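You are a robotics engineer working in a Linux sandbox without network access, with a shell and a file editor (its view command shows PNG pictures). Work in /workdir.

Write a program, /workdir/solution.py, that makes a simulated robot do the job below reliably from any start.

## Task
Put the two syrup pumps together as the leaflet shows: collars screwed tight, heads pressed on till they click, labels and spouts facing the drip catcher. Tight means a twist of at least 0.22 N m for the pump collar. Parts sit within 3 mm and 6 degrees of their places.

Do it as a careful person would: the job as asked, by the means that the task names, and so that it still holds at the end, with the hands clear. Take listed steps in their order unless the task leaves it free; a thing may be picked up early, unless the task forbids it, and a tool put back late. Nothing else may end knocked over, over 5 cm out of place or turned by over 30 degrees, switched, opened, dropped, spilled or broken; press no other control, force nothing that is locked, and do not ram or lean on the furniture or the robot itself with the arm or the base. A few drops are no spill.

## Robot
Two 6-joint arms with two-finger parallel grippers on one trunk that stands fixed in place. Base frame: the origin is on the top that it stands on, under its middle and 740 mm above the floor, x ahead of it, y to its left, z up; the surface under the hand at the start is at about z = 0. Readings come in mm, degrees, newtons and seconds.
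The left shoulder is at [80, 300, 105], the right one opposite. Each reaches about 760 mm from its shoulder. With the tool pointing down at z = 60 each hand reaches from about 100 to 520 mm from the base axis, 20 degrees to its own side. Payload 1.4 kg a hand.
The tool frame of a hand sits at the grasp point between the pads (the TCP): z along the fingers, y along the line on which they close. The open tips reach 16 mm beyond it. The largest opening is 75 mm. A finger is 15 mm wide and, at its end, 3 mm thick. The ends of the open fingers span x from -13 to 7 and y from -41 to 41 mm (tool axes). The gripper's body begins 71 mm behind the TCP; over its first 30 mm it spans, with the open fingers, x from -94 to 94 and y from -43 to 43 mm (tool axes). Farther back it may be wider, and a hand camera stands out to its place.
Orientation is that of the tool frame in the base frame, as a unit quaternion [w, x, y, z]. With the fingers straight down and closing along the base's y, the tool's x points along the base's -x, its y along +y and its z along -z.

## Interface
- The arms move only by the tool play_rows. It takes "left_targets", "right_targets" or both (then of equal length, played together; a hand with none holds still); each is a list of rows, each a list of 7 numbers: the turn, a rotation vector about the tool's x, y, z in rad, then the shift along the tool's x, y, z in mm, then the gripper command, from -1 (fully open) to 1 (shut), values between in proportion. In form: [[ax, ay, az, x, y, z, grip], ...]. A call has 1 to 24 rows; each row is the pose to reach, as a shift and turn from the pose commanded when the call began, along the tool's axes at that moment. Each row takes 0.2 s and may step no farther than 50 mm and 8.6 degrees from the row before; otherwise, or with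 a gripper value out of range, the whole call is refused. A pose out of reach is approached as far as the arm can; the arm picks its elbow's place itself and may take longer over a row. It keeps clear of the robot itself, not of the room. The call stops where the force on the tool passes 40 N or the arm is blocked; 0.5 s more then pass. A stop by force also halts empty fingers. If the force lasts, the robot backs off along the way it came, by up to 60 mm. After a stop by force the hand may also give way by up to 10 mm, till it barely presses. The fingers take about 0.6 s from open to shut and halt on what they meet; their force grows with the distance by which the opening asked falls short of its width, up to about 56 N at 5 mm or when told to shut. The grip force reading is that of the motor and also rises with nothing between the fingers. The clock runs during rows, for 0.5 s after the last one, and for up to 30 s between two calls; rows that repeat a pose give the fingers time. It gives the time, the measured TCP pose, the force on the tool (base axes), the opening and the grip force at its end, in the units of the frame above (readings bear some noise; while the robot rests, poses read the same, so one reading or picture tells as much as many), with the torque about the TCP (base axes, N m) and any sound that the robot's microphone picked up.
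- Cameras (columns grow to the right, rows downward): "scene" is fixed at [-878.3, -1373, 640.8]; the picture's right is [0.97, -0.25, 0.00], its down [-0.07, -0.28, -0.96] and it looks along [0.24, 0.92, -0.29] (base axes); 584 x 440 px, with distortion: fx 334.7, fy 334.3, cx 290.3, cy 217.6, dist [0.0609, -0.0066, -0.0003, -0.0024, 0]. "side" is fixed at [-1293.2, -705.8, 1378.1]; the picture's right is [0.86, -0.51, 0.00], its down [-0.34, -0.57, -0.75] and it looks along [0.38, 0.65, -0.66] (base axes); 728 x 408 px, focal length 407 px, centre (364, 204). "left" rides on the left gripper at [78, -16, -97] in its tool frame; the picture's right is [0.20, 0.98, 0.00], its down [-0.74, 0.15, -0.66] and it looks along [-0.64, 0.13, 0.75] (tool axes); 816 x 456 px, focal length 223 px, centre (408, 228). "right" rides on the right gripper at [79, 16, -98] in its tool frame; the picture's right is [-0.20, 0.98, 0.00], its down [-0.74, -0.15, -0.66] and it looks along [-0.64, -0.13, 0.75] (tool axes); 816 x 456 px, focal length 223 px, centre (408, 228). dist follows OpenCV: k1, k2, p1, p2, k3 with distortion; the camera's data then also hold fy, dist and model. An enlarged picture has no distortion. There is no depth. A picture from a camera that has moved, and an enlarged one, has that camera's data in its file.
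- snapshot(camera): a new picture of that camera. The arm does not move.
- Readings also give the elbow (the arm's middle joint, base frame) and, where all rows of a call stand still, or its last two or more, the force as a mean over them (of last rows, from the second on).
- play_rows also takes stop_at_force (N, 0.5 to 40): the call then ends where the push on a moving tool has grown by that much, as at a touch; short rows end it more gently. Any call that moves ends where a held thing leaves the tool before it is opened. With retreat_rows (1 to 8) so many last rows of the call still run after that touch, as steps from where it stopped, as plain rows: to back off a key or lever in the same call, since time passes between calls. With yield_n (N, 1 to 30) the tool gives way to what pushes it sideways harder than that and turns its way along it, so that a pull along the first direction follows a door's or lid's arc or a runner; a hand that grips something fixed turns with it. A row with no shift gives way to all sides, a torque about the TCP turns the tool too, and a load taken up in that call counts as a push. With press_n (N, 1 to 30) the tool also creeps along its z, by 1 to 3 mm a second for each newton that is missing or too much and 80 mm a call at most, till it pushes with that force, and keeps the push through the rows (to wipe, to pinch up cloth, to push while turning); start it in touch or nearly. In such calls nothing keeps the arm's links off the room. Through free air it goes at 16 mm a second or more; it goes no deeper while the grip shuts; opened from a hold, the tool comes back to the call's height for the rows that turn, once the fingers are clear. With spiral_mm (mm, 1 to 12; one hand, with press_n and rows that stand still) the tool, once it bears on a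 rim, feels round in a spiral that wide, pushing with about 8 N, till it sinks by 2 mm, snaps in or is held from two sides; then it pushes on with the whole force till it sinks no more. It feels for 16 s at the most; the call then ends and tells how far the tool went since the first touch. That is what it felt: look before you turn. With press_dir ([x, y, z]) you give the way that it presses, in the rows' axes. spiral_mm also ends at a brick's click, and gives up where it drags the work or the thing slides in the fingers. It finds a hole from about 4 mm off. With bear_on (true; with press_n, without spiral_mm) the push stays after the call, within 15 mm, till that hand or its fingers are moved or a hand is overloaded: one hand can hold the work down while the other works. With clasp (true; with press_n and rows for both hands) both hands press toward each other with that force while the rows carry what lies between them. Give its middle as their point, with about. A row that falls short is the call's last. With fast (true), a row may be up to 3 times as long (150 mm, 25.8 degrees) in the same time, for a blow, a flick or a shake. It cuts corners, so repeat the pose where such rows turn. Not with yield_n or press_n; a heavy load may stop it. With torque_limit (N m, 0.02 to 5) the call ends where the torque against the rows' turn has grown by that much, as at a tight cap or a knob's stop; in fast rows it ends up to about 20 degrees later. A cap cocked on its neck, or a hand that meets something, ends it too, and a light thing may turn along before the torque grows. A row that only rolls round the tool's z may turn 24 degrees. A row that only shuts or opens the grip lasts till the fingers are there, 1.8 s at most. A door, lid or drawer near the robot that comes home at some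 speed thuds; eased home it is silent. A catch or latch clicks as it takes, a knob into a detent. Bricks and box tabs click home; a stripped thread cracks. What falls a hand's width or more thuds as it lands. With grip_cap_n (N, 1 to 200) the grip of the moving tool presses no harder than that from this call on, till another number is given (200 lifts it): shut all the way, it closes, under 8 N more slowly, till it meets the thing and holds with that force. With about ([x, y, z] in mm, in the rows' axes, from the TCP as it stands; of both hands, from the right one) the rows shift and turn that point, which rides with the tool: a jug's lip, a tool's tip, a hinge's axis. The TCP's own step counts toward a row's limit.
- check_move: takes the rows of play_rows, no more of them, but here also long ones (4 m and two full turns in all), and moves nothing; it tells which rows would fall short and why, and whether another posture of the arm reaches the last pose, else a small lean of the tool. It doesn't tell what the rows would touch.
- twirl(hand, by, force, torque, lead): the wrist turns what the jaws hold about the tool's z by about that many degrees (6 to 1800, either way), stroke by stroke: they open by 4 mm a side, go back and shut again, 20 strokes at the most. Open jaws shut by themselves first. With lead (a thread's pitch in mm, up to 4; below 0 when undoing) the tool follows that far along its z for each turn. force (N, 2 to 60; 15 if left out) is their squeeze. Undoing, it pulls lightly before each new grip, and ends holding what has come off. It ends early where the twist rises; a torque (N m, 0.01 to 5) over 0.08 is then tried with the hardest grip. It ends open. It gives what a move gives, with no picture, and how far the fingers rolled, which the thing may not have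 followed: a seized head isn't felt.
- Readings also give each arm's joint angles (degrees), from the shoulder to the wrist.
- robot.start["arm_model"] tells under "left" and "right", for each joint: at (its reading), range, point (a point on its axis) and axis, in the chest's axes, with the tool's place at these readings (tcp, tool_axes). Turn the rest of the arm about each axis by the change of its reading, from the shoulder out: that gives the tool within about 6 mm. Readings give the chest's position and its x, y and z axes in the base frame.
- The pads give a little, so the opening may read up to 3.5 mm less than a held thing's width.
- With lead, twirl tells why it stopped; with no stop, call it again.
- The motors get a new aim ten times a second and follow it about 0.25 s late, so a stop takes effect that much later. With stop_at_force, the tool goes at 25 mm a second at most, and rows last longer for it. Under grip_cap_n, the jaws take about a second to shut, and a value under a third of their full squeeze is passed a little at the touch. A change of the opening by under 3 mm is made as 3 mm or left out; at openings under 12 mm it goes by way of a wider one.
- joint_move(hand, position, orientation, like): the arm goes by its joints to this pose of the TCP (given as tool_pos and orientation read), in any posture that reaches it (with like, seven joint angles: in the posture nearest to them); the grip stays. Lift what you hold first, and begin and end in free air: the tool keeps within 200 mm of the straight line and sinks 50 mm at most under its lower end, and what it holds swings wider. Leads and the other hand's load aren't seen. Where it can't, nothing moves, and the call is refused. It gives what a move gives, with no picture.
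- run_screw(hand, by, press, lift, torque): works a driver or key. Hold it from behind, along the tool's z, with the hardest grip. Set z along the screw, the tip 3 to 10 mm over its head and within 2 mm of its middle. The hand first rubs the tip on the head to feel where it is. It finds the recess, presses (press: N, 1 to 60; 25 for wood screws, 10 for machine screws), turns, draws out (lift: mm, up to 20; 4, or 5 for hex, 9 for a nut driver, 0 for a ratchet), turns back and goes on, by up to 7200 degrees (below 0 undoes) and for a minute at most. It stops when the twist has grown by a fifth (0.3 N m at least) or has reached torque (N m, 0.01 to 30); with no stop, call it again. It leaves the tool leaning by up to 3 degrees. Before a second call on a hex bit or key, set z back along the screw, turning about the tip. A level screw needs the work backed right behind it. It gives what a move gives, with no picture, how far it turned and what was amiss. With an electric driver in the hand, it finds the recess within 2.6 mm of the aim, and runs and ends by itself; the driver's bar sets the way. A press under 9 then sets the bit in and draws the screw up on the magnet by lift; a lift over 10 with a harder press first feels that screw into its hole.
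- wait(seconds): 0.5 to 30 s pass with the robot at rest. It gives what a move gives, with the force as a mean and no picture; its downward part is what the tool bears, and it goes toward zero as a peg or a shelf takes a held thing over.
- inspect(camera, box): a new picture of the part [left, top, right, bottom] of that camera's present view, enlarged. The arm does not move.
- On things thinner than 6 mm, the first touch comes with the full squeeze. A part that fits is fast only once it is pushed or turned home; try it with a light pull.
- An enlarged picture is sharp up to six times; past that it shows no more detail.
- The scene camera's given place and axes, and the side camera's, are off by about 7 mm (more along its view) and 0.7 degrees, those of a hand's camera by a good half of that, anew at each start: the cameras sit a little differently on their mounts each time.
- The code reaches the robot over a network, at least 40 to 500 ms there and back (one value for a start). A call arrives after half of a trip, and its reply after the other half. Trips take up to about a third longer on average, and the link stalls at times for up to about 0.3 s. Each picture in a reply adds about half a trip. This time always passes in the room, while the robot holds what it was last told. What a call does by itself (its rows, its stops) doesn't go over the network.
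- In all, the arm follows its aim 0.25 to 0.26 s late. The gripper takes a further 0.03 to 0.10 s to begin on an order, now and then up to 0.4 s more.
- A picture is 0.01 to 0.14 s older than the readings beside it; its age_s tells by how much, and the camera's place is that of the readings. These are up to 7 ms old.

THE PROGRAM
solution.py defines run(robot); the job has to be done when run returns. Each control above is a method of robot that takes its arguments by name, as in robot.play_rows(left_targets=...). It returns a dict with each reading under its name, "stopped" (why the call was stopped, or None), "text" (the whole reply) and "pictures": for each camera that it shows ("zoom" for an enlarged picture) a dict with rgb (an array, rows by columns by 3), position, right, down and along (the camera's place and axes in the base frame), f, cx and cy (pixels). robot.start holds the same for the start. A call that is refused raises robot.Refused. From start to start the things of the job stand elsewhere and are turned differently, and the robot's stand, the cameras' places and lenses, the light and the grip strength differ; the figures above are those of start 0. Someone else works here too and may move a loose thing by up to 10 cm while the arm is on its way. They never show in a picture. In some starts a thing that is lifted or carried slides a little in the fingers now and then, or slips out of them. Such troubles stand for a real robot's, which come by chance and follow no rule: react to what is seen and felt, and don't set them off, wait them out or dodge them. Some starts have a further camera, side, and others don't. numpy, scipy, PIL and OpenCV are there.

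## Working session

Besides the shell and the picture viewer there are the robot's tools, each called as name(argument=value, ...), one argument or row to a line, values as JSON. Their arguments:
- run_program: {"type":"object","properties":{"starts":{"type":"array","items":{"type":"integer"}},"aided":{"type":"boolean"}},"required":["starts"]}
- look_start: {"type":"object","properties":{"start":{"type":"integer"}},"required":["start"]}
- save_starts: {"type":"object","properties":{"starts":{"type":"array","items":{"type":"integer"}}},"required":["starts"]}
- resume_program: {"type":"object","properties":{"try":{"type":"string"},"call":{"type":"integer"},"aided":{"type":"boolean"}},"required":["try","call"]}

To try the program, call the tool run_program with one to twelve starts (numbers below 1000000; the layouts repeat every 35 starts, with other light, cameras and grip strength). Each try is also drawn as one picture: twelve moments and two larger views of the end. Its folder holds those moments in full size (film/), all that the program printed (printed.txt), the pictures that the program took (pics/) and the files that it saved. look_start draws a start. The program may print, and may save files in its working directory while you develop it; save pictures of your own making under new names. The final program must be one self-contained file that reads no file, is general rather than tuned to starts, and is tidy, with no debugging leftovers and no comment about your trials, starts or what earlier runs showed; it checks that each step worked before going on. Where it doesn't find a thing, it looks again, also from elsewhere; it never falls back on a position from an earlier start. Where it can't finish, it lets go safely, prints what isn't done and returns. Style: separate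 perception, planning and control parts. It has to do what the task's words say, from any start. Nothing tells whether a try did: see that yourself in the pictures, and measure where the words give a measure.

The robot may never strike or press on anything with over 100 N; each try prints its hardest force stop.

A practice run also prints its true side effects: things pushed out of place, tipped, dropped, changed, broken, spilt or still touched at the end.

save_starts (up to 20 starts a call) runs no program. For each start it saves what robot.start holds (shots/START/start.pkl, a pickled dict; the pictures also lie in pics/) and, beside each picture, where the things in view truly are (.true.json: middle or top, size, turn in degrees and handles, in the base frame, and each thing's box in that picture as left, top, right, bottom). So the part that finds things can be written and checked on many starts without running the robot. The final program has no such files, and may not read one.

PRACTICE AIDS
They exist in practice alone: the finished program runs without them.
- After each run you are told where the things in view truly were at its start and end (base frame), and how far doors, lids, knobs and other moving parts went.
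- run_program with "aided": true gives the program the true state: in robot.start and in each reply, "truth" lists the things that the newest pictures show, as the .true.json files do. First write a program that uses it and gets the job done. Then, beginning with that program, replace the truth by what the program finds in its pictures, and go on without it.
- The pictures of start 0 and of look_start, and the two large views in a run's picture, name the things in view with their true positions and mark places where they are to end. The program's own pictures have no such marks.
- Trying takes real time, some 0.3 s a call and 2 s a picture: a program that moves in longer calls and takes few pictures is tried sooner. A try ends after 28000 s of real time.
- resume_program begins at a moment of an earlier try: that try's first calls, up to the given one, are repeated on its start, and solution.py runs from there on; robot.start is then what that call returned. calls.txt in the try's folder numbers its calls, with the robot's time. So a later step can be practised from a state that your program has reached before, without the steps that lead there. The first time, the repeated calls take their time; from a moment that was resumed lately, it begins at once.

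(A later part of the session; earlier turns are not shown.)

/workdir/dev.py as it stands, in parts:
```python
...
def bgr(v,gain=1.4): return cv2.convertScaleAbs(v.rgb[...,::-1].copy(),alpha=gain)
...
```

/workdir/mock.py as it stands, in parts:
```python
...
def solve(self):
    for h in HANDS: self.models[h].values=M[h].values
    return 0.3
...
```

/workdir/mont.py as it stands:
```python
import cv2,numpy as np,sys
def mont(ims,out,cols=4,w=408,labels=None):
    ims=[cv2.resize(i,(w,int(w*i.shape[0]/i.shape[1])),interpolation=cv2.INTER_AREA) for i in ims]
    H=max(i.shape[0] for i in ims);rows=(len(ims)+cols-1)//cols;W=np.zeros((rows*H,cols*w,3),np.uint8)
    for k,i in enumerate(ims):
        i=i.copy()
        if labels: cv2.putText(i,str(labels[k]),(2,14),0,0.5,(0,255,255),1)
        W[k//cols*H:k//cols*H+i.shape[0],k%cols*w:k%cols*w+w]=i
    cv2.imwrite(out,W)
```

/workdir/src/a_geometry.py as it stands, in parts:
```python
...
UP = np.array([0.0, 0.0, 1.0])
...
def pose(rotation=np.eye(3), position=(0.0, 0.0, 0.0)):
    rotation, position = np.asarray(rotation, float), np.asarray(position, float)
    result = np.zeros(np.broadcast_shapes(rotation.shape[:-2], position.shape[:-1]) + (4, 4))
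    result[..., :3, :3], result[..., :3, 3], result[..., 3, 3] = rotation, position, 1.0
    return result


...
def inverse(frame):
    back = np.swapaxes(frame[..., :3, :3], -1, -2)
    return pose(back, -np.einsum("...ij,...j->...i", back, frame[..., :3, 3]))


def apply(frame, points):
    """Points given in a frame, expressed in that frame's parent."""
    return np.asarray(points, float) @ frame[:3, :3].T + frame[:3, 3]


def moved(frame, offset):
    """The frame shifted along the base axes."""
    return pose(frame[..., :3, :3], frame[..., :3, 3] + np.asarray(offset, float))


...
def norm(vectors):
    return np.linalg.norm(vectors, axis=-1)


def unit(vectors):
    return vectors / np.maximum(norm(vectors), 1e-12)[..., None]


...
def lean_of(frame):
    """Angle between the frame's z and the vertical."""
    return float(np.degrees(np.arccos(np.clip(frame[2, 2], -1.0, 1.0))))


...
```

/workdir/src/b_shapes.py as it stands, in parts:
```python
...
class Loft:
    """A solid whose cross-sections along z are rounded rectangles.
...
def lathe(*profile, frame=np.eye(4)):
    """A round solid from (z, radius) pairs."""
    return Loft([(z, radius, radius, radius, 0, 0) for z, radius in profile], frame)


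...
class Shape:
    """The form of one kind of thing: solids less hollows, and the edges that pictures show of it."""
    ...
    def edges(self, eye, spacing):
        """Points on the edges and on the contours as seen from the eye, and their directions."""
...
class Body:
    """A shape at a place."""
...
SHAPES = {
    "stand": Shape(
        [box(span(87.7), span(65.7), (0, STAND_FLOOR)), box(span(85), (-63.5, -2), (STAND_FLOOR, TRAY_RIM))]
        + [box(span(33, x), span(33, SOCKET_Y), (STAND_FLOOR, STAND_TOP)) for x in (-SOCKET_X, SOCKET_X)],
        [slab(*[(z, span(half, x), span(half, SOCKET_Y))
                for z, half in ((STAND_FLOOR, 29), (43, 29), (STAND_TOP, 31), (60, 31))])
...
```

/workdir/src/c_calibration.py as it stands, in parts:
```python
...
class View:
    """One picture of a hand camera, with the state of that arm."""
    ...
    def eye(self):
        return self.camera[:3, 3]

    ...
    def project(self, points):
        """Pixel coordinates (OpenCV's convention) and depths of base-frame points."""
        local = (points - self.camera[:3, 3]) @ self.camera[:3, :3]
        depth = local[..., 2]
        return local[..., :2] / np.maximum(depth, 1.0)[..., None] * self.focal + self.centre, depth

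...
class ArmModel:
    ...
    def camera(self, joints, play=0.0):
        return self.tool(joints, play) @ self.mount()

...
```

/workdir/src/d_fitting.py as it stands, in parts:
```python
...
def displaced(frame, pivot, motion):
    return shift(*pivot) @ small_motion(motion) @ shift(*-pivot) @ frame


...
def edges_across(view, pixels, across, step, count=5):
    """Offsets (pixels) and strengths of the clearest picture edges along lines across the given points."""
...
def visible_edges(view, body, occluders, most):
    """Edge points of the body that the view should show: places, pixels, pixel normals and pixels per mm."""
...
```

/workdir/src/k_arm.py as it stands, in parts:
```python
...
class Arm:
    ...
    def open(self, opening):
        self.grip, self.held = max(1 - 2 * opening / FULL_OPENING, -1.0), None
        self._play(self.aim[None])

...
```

run_program(
  starts=[0,9,13],
  aided=true,
)

```text
start 0: the program ran to its end; ended at 467 s after 339 calls; force stops 0; side effects: none; picture: runs/013_start0/film.png
truly, at the start (base frame, mm): syrup stand middle [319.0, 16.0, 24.0], turned -95.0 degrees; drip catcher middle [195.0, 30.0, 9.0], turned -90.0 degrees; brown sugar jar middle [358.0, 180.0, 67.0], turned 85.0 degrees; pump barrel middle [145.0, 167.0, 11.0], turned -90.0 degrees; pump spring middle [339.0, 267.0, 15.0], turned 7.0 degrees; honey jar middle [545.0, -31.0, 67.0], turned -38.0 degrees; pump barrel middle [187.0, -313.0, 11.0], turned 109.0 degrees; pump plunger middle [290.0, -187.0, 46.0], turned -83.0 degrees; pump collar middle [30.0, 138.0, 16.0], turned 128.0 degrees; pump head middle [270.0, 194.0, 14.0], turned -111.0 degrees; pump collar middle [127.0, 34.0, 16.0], turned -169.0 degrees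; pump head middle [404.0, -179.0, 14.0], turned 84.0 degrees; leaflet middle [532.0, 250.0, 133.0], turned -89.0 degrees; parts drainer middle [294.0, -215.0, 24.0], turned -83.0 degrees; parts drainer middle [235.0, 313.0, 24.0], turned -84.0 degrees; rice box cover middle [363.0, -500.0, 18.0], turned -90.0 degrees
truly, at the end (base frame, mm): syrup stand middle [319.0, 16.0, 24.0], turned -95.0 degrees; drip catcher middle [195.0, 30.0, 9.0], turned -90.0 degrees; brown sugar jar middle [358.0, 180.0, 67.0], turned 85.0 degrees; pump barrel middle [145.0, 167.0, 11.0], turned -90.0 degrees; pump spring middle [339.0, 267.0, 15.0], turned 7.0 degrees; pump plunger middle [238.0, 285.0, 46.0], turned -84.0 degrees; honey jar middle [545.0, -31.0, 67.0], turned -38.0 degrees; pump barrel middle [187.0, -313.0, 11.0], turned 109.0 degrees; pump spring middle [83.0, -58.0, 15.0], turned -111.0 degrees; pump plunger middle [290.0, -187.0, 46.0], turned -83.0 degrees; pump collar middle [30.0, 138.0, 16.0], turned 128.0 degrees; pump head middle [270.0, 194.0, 14.0], turned -111.0 degrees; pump collar middle [127.0, 34.0, 16.0], turned -169.0 degrees; pump head middle [404.0, -179.0, 14.0], turned 84.0 degrees; parts drainer middle [294.0, -215.0, 24.0], turned -83.0 degrees; parts drainer middle [235.0, 313.0, 24.0], turned -84.0 degrees

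start 9: the program ran to its end; ended at 504 s after 370 calls; force stops 0; side effects: none; picture: runs/013_start9/film.png
truly, at the start (base frame, mm): syrup stand middle [408.0, 6.0, 24.0], turned -90.0 degrees; drip catcher middle [202.0, -86.0, 9.0], turned -1.0 degrees; brown sugar jar middle [374.0, 172.0, 67.0], turned 90.0 degrees; pump barrel middle [217.0, 44.0, 11.0], turned 82.0 degrees; pump spring middle [94.0, 170.0, 15.0], turned 150.0 degrees; honey jar middle [562.0, -174.0, 67.0], turned 170.0 degrees; pump barrel middle [192.0, -258.0, 11.0], turned -77.0 degrees; pump spring middle [508.0, -398.0, 15.0], turned -87.0 degrees; pump plunger middle [332.0, -250.0, 46.0], turned -103.0 degrees; pump collar middle [238.0, 402.0, 16.0], turned 123.0 degrees; pump head middle [387.0, 316.0, 14.0], turned 109.0 degrees; pump collar middle [472.0, -225.0, 16.0], turned -137.0 degrees; pump head middle [199.0, -169.0, 14.0], turned -123.0 degrees; parts drainer middle [326.0, -278.0, 24.0], turned -103.0 degrees; parts drainer middle [285.0, 240.0, 24.0], turned -88.0 degrees; leaflet middle [608.0, 176.0, 133.0], turned -90.0 degrees
truly, at the end (base frame, mm): syrup stand middle [408.0, 6.0, 24.0], turned -90.0 degrees; drip catcher middle [202.0, -86.0, 9.0], turned -1.0 degrees; brown sugar jar middle [374.0, 172.0, 67.0], turned 90.0 degrees; pump barrel middle [217.0, 44.0, 11.0], turned 82.0 degrees; pump spring middle [94.0, 170.0, 15.0], turned 150.0 degrees; pump plunger middle [286.0, 212.0, 46.0], turned -88.0 degrees; honey jar middle [562.0, -174.0, 67.0], turned 170.0 degrees; pump barrel middle [192.0, -258.0, 11.0], turned -77.0 degrees; pump spring middle [508.0, -398.0, 15.0], turned -87.0 degrees; pump plunger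 middle [332.0, -250.0, 46.0], turned -103.0 degrees; pump collar middle [238.0, 402.0, 16.0], turned 123.0 degrees; pump head middle [387.0, 316.0, 14.0], turned 109.0 degrees; pump collar middle [472.0, -225.0, 16.0], turned -137.0 degrees; pump head middle [199.0, -169.0, 14.0], turned -123.0 degrees; rice box cover middle [413.0, -550.0, 18.0], turned -90.0 degrees; parts drainer middle [326.0, -278.0, 24.0], turned -103.0 degrees

start 13: the program ran to its end; ended at 563 s after 370 calls; force stops 0; side effects: none; picture: runs/013_start13/film.png
truly, at the start (base frame, mm): syrup stand middle [416.0, 0.0, 24.0], turned -90.0 degrees; drip catcher middle [250.0, 5.0, 9.0], turned -105.0 degrees; brown sugar jar middle [417.0, 343.0, 67.0], turned -171.0 degrees; pump barrel middle [350.0, 195.0, 15.0], turned -133.0 degrees; pump spring middle [351.0, 116.0, 15.0], turned 133.0 degrees; pump plunger middle [295.0, 202.0, 46.0], turned -90.0 degrees; honey jar middle [468.0, -199.0, 67.0], turned -9.0 degrees; pump barrel middle [517.0, -339.0, 17.0], turned 22.0 degrees; pump spring middle [374.0, -159.0, 15.0], turned 102.0 degrees; pump plunger middle [258.0, -247.0, 46.0], turned -79.0 degrees; pump collar middle [73.0, 139.0, 16.0], turned 172.0 degrees; pump head middle [190.0, 163.0, 14.0], turned -104.0 degrees; pump collar middle [387.0, -300.0, 16.0], turned 109.0 degrees; pump head middle [267.0, -385.0, 22.0], turned 61.0 degrees; parts drainer middle [295.0, 230.0, 24.0], turned -90.0 degrees; parts drainer middle [263.0, -275.0, 24.0], turned -79.0 degrees
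truly, at the end (base frame, mm): syrup stand middle [416.0, 0.0, 24.0], turned -90.0 degrees; drip catcher middle [250.0, 5.0, 9.0], turned -105.0 degrees; brown sugar jar middle [417.0, 343.0, 67.0], turned -171.0 degrees; pump barrel middle [350.0, 195.0, 15.0], turned -133.0 degrees; pump spring middle [351.0, 116.0, 15.0], turned 133.0 degrees; pump plunger middle [295.0, 202.0, 46.0], turned -90.0 degrees; honey jar middle [468.0, -199.0, 67.0], turned -9.0 degrees; pump barrel middle [517.0, -339.0, 17.0], turned 22.0 degrees; pump spring middle [374.0, -159.0, 15.0], turned 102.0 degrees; pump plunger middle [258.0, -247.0, 46.0], turned -79.0 degrees; pump collar middle [73.0, 139.0, 16.0], turned 172.0 degrees; pump head middle [190.0, 163.0, 14.0], turned -104.0 degrees; pump collar middle [387.0, -300.0, 16.0], turned 109.0 degrees; pump head middle [267.0, -385.0, 22.0], turned 61.0 degrees; parts drainer middle [263.0, -275.0, 24.0], turned -79.0 degrees; rice box cover middle [477.0, -502.0, 18.0], turned -91.0 degrees
```

```bash
cd /workdir && cat >> dev.py <<'E'
def view_of(run,d):
    g=[x for x in glob.glob(f"runs/{run}/im{d['n']:04d}*.png") if 'zoom' in x or d['hand'] in x][0]
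    v=View(d['hand'],cv2.imread(g)[...,::-1].copy(),d['focal'],d['centre'],d['joints'],d['play'],d['opening'],d['camera'],d['mount']);v.n=d['n'];return v
def orbit(kind):
    out=[]
    for run in('013_start0','013_start9','013_start13'):
        st=pickle.load(open(f'runs/{run}/state_survey.pkl','rb'));O,_=pickle.load(open(f'runs/{run}/orbit.pkl','rb'))
        for i,(k,T,_) in enumerate(st['things']):
            if kind in k:
                vs=[view_of(run,z) for j,w,z in O if j==i];others=[Body(SHAPES[k2],T2) for j,(k2,T2,_) in enumerate(st['things']) if j!=i and norm(T2[:3,3]-T[:3,3])<330]
                if len(vs)>2: out.append(dict(run=run,kind=k,pose=T,views=vs,others=others))
    return out
def upright_crop(v,b,size=(400,560),pad=1.08,gain=1.6):
    "re-rendered as by a level camera aimed at the body"
    z=unit(b.middle-v.eye);x=unit(np.cross(z,UP));R=np.c_[x,np.cross(z,x),z];P=(apply(b.pose,b.shape.surface)-v.eye)@R;u=P[:,:2]/P[:,2:]
    f=min(np.array(size)/2/np.abs(u).max(0))/pad;K=np.array([[f,0,size[0]/2],[0,f,size[1]/2],[0,0,1]]);K0=np.array([[v.focal,0,v.centre[0]],[0,v.focal,v.centre[1]],[0,0,1]])
    H=K@R.T@v.camera[:3,:3]@np.linalg.inv(K0);return cv2.warpPerspective(bgr(v,gain),H,size,flags=cv2.INTER_CUBIC),H
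def grid(ims,cols,out='pics/a.png'):
    ims=list(ims)+[ims[0]*0]*(-len(ims)%cols);cv2.imwrite(out,np.vstack([np.hstack(ims[i:i+cols]) for i in range(0,len(ims),cols)]))
E
cat > t.py <<'E'
exec(open('dev.py').read())
def el(v,b): return np.degrees(np.arcsin(unit(v.eye-b.middle)[2]))
ims=[]
for kind,n in(('honey',3),('brown',1),('plunger',2),('spring',1),('collar',1),('head',2)):
    c=[(el(v,Body(SHAPES[i['kind']],i['pose'])),k,i,v) for i in orbit(kind) for k,v in enumerate(i['views'])];c.sort(key=lambda a:a[0]);print(kind,len(c),[int(a[0]) for a in c])
    for e,k,i,v in c[:n]: ims.append(upright_crop(v,Body(SHAPES[i['kind']],i['pose']),(340,520))[0])
grid(ims,5)
E
OMP_NUM_THREADS=1 python3 t.py
```

```text
honey 15 [10, 22, 23, 24, 26, 26, 26, 27, 29, 31, 36, 46, 50, 58, 59]
brown 18 [14, 22, 24, 25, 25, 26, 28, 29, 29, 30, 36, 36, 43, 47, 48, 52, 56, 56]
plunger 36 [16, 19, 19, 19, 20, 21, 22, 22, 23, 24, 24, 25, 25, 25, 26, 26, 29, 30, 30, 34, 36, 38, 45, 49, 52, 52, 54, 56, 57, 58, 58, 58, 61, 61, 63, 64]
spring 33 [21, 21, 22, 23, 24, 25, 25, 26, 26, 26, 26, 26, 27, 28, 28, 28, 31, 32, 35, 38, 38, 42, 43, 49, 49, 52, 53, 57, 62, 62, 62, 64, 64]
collar 34 [22, 24, 25, 25, 25, 26, 26, 27, 27, 27, 27, 28, 28, 29, 30, 30, 34, 35, 39, 40, 44, 49, 51, 53, 55, 58, 60, 61, 61, 61, 62, 62, 64, 65]
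head 34 [21, 23, 25, 25, 26, 26, 27, 28, 28, 28, 28, 29, 29, 29, 29, 29, 29, 30, 36, 36, 41, 41, 53, 56, 58, 58, 59, 59, 61, 62, 62, 62, 63, 63]
```

View /workdir/pics/a.png

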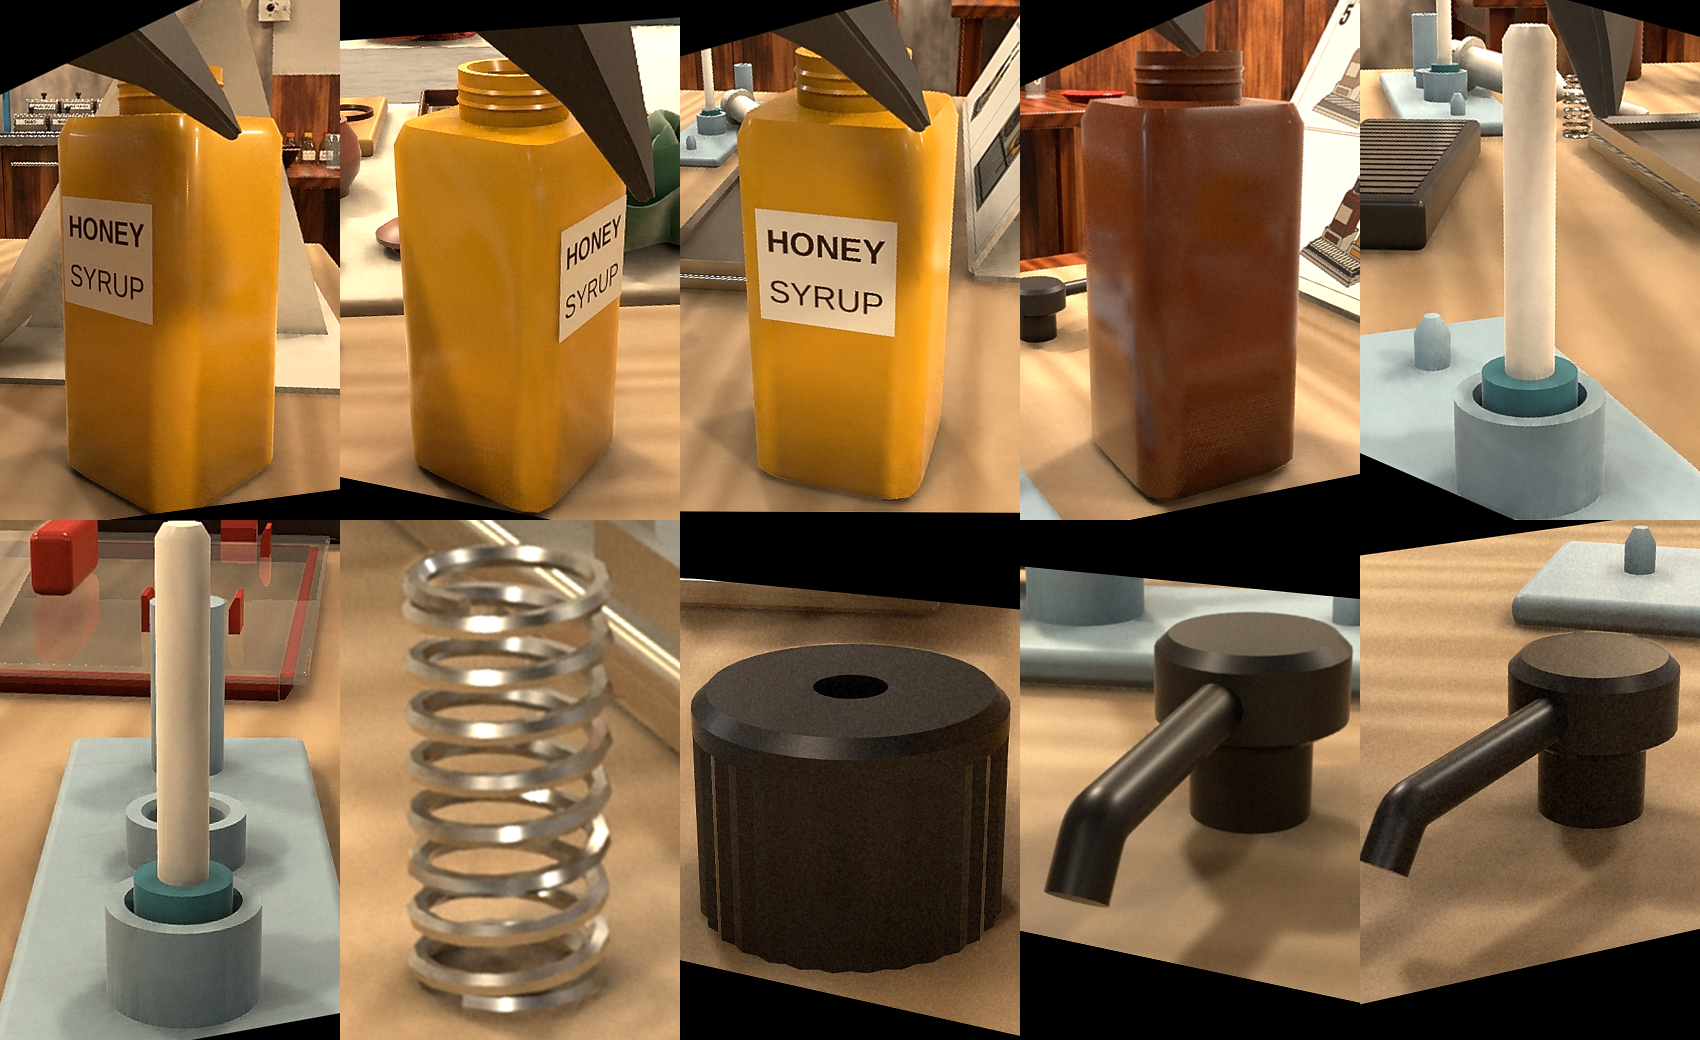

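```bash
cd /workdir && cat > shapefit.py <<'E'
exec(open('dev.py').read())
from scipy.spatial import cKDTree
def shapefit(insts,build,p0,sig,iters=9,lean=0.3,verbose=True,slack=(0.04,0.3),wins=None):
    names=list(p0);p=np.array([p0[k] for k in names],float);pr=p.copy();sg=np.array([sig.get(k,1.0) for k in names]);n=len(p)
    for I in insts:
        I.setdefault('s',np.zeros((len(I['views']),3)))
        I.setdefault('cams',[v.camera.copy() for v in I['views']])
    for it in range(iters):
        S=build(**dict(zip(names,p)));SP=[build(**dict(zip(names,p+0.1*e))) for e in np.eye(n)]
        win=(wins or [2.0,1.5,1.0,0.7,0.5,0.4,0.3,0.3,0.25,0.25,0.25,0.25])[it];Hs=np.diag(sg**-2.);gs=(pr-p)/sg**2;keep=[];res=[]
        for I in insts:
            nv=len(I['views']);m=n+6+3*nv;H=np.zeros((m,m));g=np.zeros(m);b=Body(S,I['pose']);piv=b.middle
            for k,v in enumerate(I['views']):
                P,px,ac,sc=visible_edges(v,b,I['others'],500)
                if len(P)<10: continue
                step=max(0.5,win*np.median(sc)/6);off,st=edges_across(v,px,ac,step);w=st*np.exp(-0.5*(off/(win*sc[:,None]))**2);j=w.argmax(1);r=np.arange(len(P));o=off[r,j]/sc;w=w[r,j]**2/0.15**2/max(len(P)/60,1)
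                res.append(np.c_[o,w]);rate=lambda D:((v.project(P+0.01*D)[0]-px)*ac).sum(1)/0.01/sc
                J=np.zeros((len(P),m));eye=apply(inverse(b.pose),v.eye);Pl=apply(inverse(b.pose),P)
                E0,W0=S.edges(eye,1);w0=W0[cKDTree(E0).query(Pl)[1]];f=lambda W:np.einsum('ni,nj->nij',W,W).reshape(-1,9)*2
                for i,s2 in enumerate(SP):
                    E,W=s2.edges(eye,1);d,ix=cKDTree(np.c_[E,f(W)]).query(np.c_[Pl,f(w0)]);d0,i0=cKDTree(np.c_[E0,f(W0)]).query(np.c_[Pl,f(w0)])
                    perp=lambda D,W:D-W*(D*W).sum(1,keepdims=True);D=(perp(E[ix]-Pl,W[ix])-perp(E0[i0]-Pl,W0[i0]))/0.1;D[norm(D)>2.5]=0;J[:,i]=rate(D@b.pose[:3,:3].T)
                for a in range(3):
                    e=np.eye(3)[a];J[:,n+a]=rate(np.cross(np.radians(e),P-piv));J[:,n+3+a]=rate(e+0*P);J[:,n+6+3*k+a]=-J[:,n+3+a]
                H+=J.T@(J*w[:,None]);g+=J.T@(o*w)
            pri=np.r_[np.zeros(n),[1/0.5**2]*3,[1/3**2]*3,[1/slack[1]**2]*(3*nv)];H+=np.diag(pri);g[n+6:]-=I['s'].ravel()/slack[1]**2
            A=np.linalg.inv(H[n:,n:]);Hs+=H[:n,:n]-H[:n,n:]@A@H[n:,:n];gs+=g[:n]-H[:n,n:]@A@g[n:];keep.append((A,H[n:,:n],g[n:],piv))
        dp=np.linalg.solve(Hs+np.eye(n)*1,gs);p+=dp
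        for I,(A,B,g,piv) in zip(insts,keep):
            x=A@(g-B@dp);I['pose']=displaced(I['pose'],piv,x[:6]);I['s']+=x[6:].reshape(-1,3)
            for v,c,s in zip(I['views'],I['cams'],I['s']): v.camera=moved(c,s)
    res=np.vstack(res);sd=np.sqrt(np.diag(np.linalg.inv(Hs)))
    print(' '.join(f'{k}={a:.2f}±{s:.2f}' for k,a,s in zip(names,p,sd)),'| rms %.3f W %.0f slack %.2f'%(np.sqrt(np.average(res[:,0]**2,weights=res[:,1])),res[:,1].sum()/44,np.vstack([I['s'] for I in insts]).std()),'z',np.array([I['pose'][2,3] for I in insts]),'lean',np.array([lean_of(I['pose']) for I in insts]))
    return build(**dict(zip(names,p)))
def show(insts,S,n=10,size=(340,520),cols=5,stride=None,out='pics/a.png'):
    ims=[];c=[(I,v) for I in insts for v in I['views']]
    for I,v in c[::stride or max(len(c)//n,1)][:n]:
        b=Body(S,I['pose']);im,H=upright_crop(v,b,size);px=visible_edges(v,b,I['others'],260)[1]
        for u in (cv2.perspectiveTransform(px[None],H)[0] if len(px) else []): cv2.circle(im,(int(round(u[0]*8)),int(round(u[1]*8))),7,(0,255,0),-1,cv2.LINE_AA,3)
        ims.append(im)
    grid(ims,cols,out)
E
cat > t.py <<'E'
exec(open('shapefit.py').read())
I=orbit('jar')
def jar(w,r,cz,cw,z1,z2,w2,r2,rn,top,ri):
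    return Shape([Loft([(0,w-cw,w-cw,r-cw,0,0),(cz,w,w,r,0,0),(z1,w,w,r,0,0),(z2,w2,w2,r2,0,0)]),lathe((z2-1,rn),(top,rn))],[lathe((5,11.5),(top-2.5,11.5),(top,ri),(top+9,ri))])
S=shapefit(I,jar,dict(w=28,r=8,cz=1.5,cw=1.5,z1=112,z2=119,w2=25.6,r2=6,rn=16.1,top=134,ri=13.6),dict(r=3,z1=3,z2=3,r2=3),iters=11)
show(I,S)
E
time OMP_NUM_THREADS=1 python3 t.py
```

```text
w=27.91±0.02 r=9.33±0.06 cz=0.18±0.06 cw=0.11±0.03 z1=111.13±0.10 z2=117.35±0.07 w2=25.60±0.02 r2=9.10±0.13 rn=16.29±0.02 top=132.45±0.07 ri=13.75±0.02 | rms 0.117 W 834 slack 0.45 z [4.43 2.44 6.58 6.07 2.51 0.27] lean [0.21 0.52 0.05 0.04 0.08 0.03]
real	0m17.486s
user	0m17.170s
sys	0m0.348s
```

View /workdir/pics/a.png

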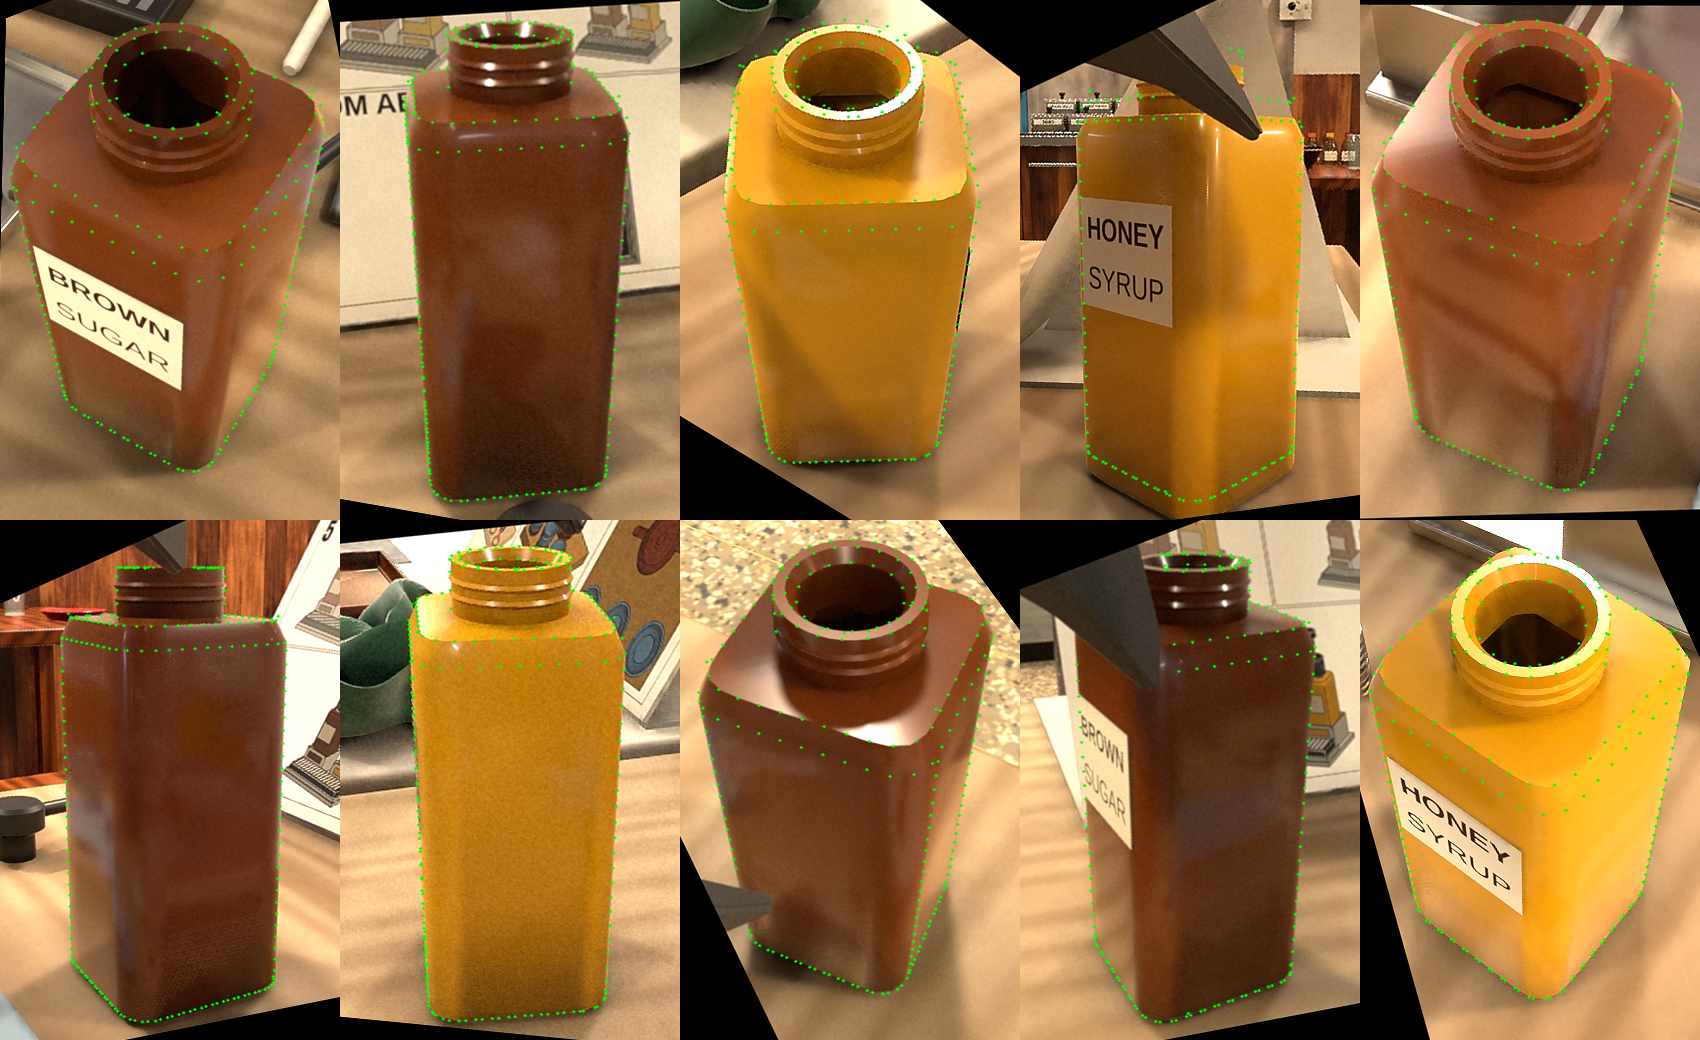

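```bash
cd /workdir && ls && wc -l src/*.py && cat build.sh
```

```text
ba0.py
ba1.py
build.sh
calls.py
design.py
dev.py
devlog.py
dims.py
exp1.py
exp2.py
exp3.py
exp4.py
exp5.py
fit1.py
kin0.py
mock.py
mont.py
old
pics
refit.py
runs
shapefit.py
shots
show.py
solution.py
src
start0
summ.py
t.py
t2.py
tfind.py
tplan.py
  183 src/a_geometry.py
  271 src/b_shapes.py
  231 src/c_calibration.py
  121 src/d_fitting.py
  191 src/e_finding.py
  141 src/f_scene.py
  117 src/g_paths.py
  233 src/h_grasps.py
  150 src/k_arm.py
   94 src/l_rig.py
   71 src/m_skills.py
 1803 total
#!/bin/bash
# usage: build.sh [extra files]
cd /workdir; python3 - "$@" <<'P'
import glob,sys
s='\n\n'.join(open(f).read() for f in sorted(glob.glob('src/[a-z]_*.py')))
for f in sys.argv[1:]: s+='\n'+open(f).read()
open('solution.py','w').write(s);compile(s,'solution.py','exec')
P
```

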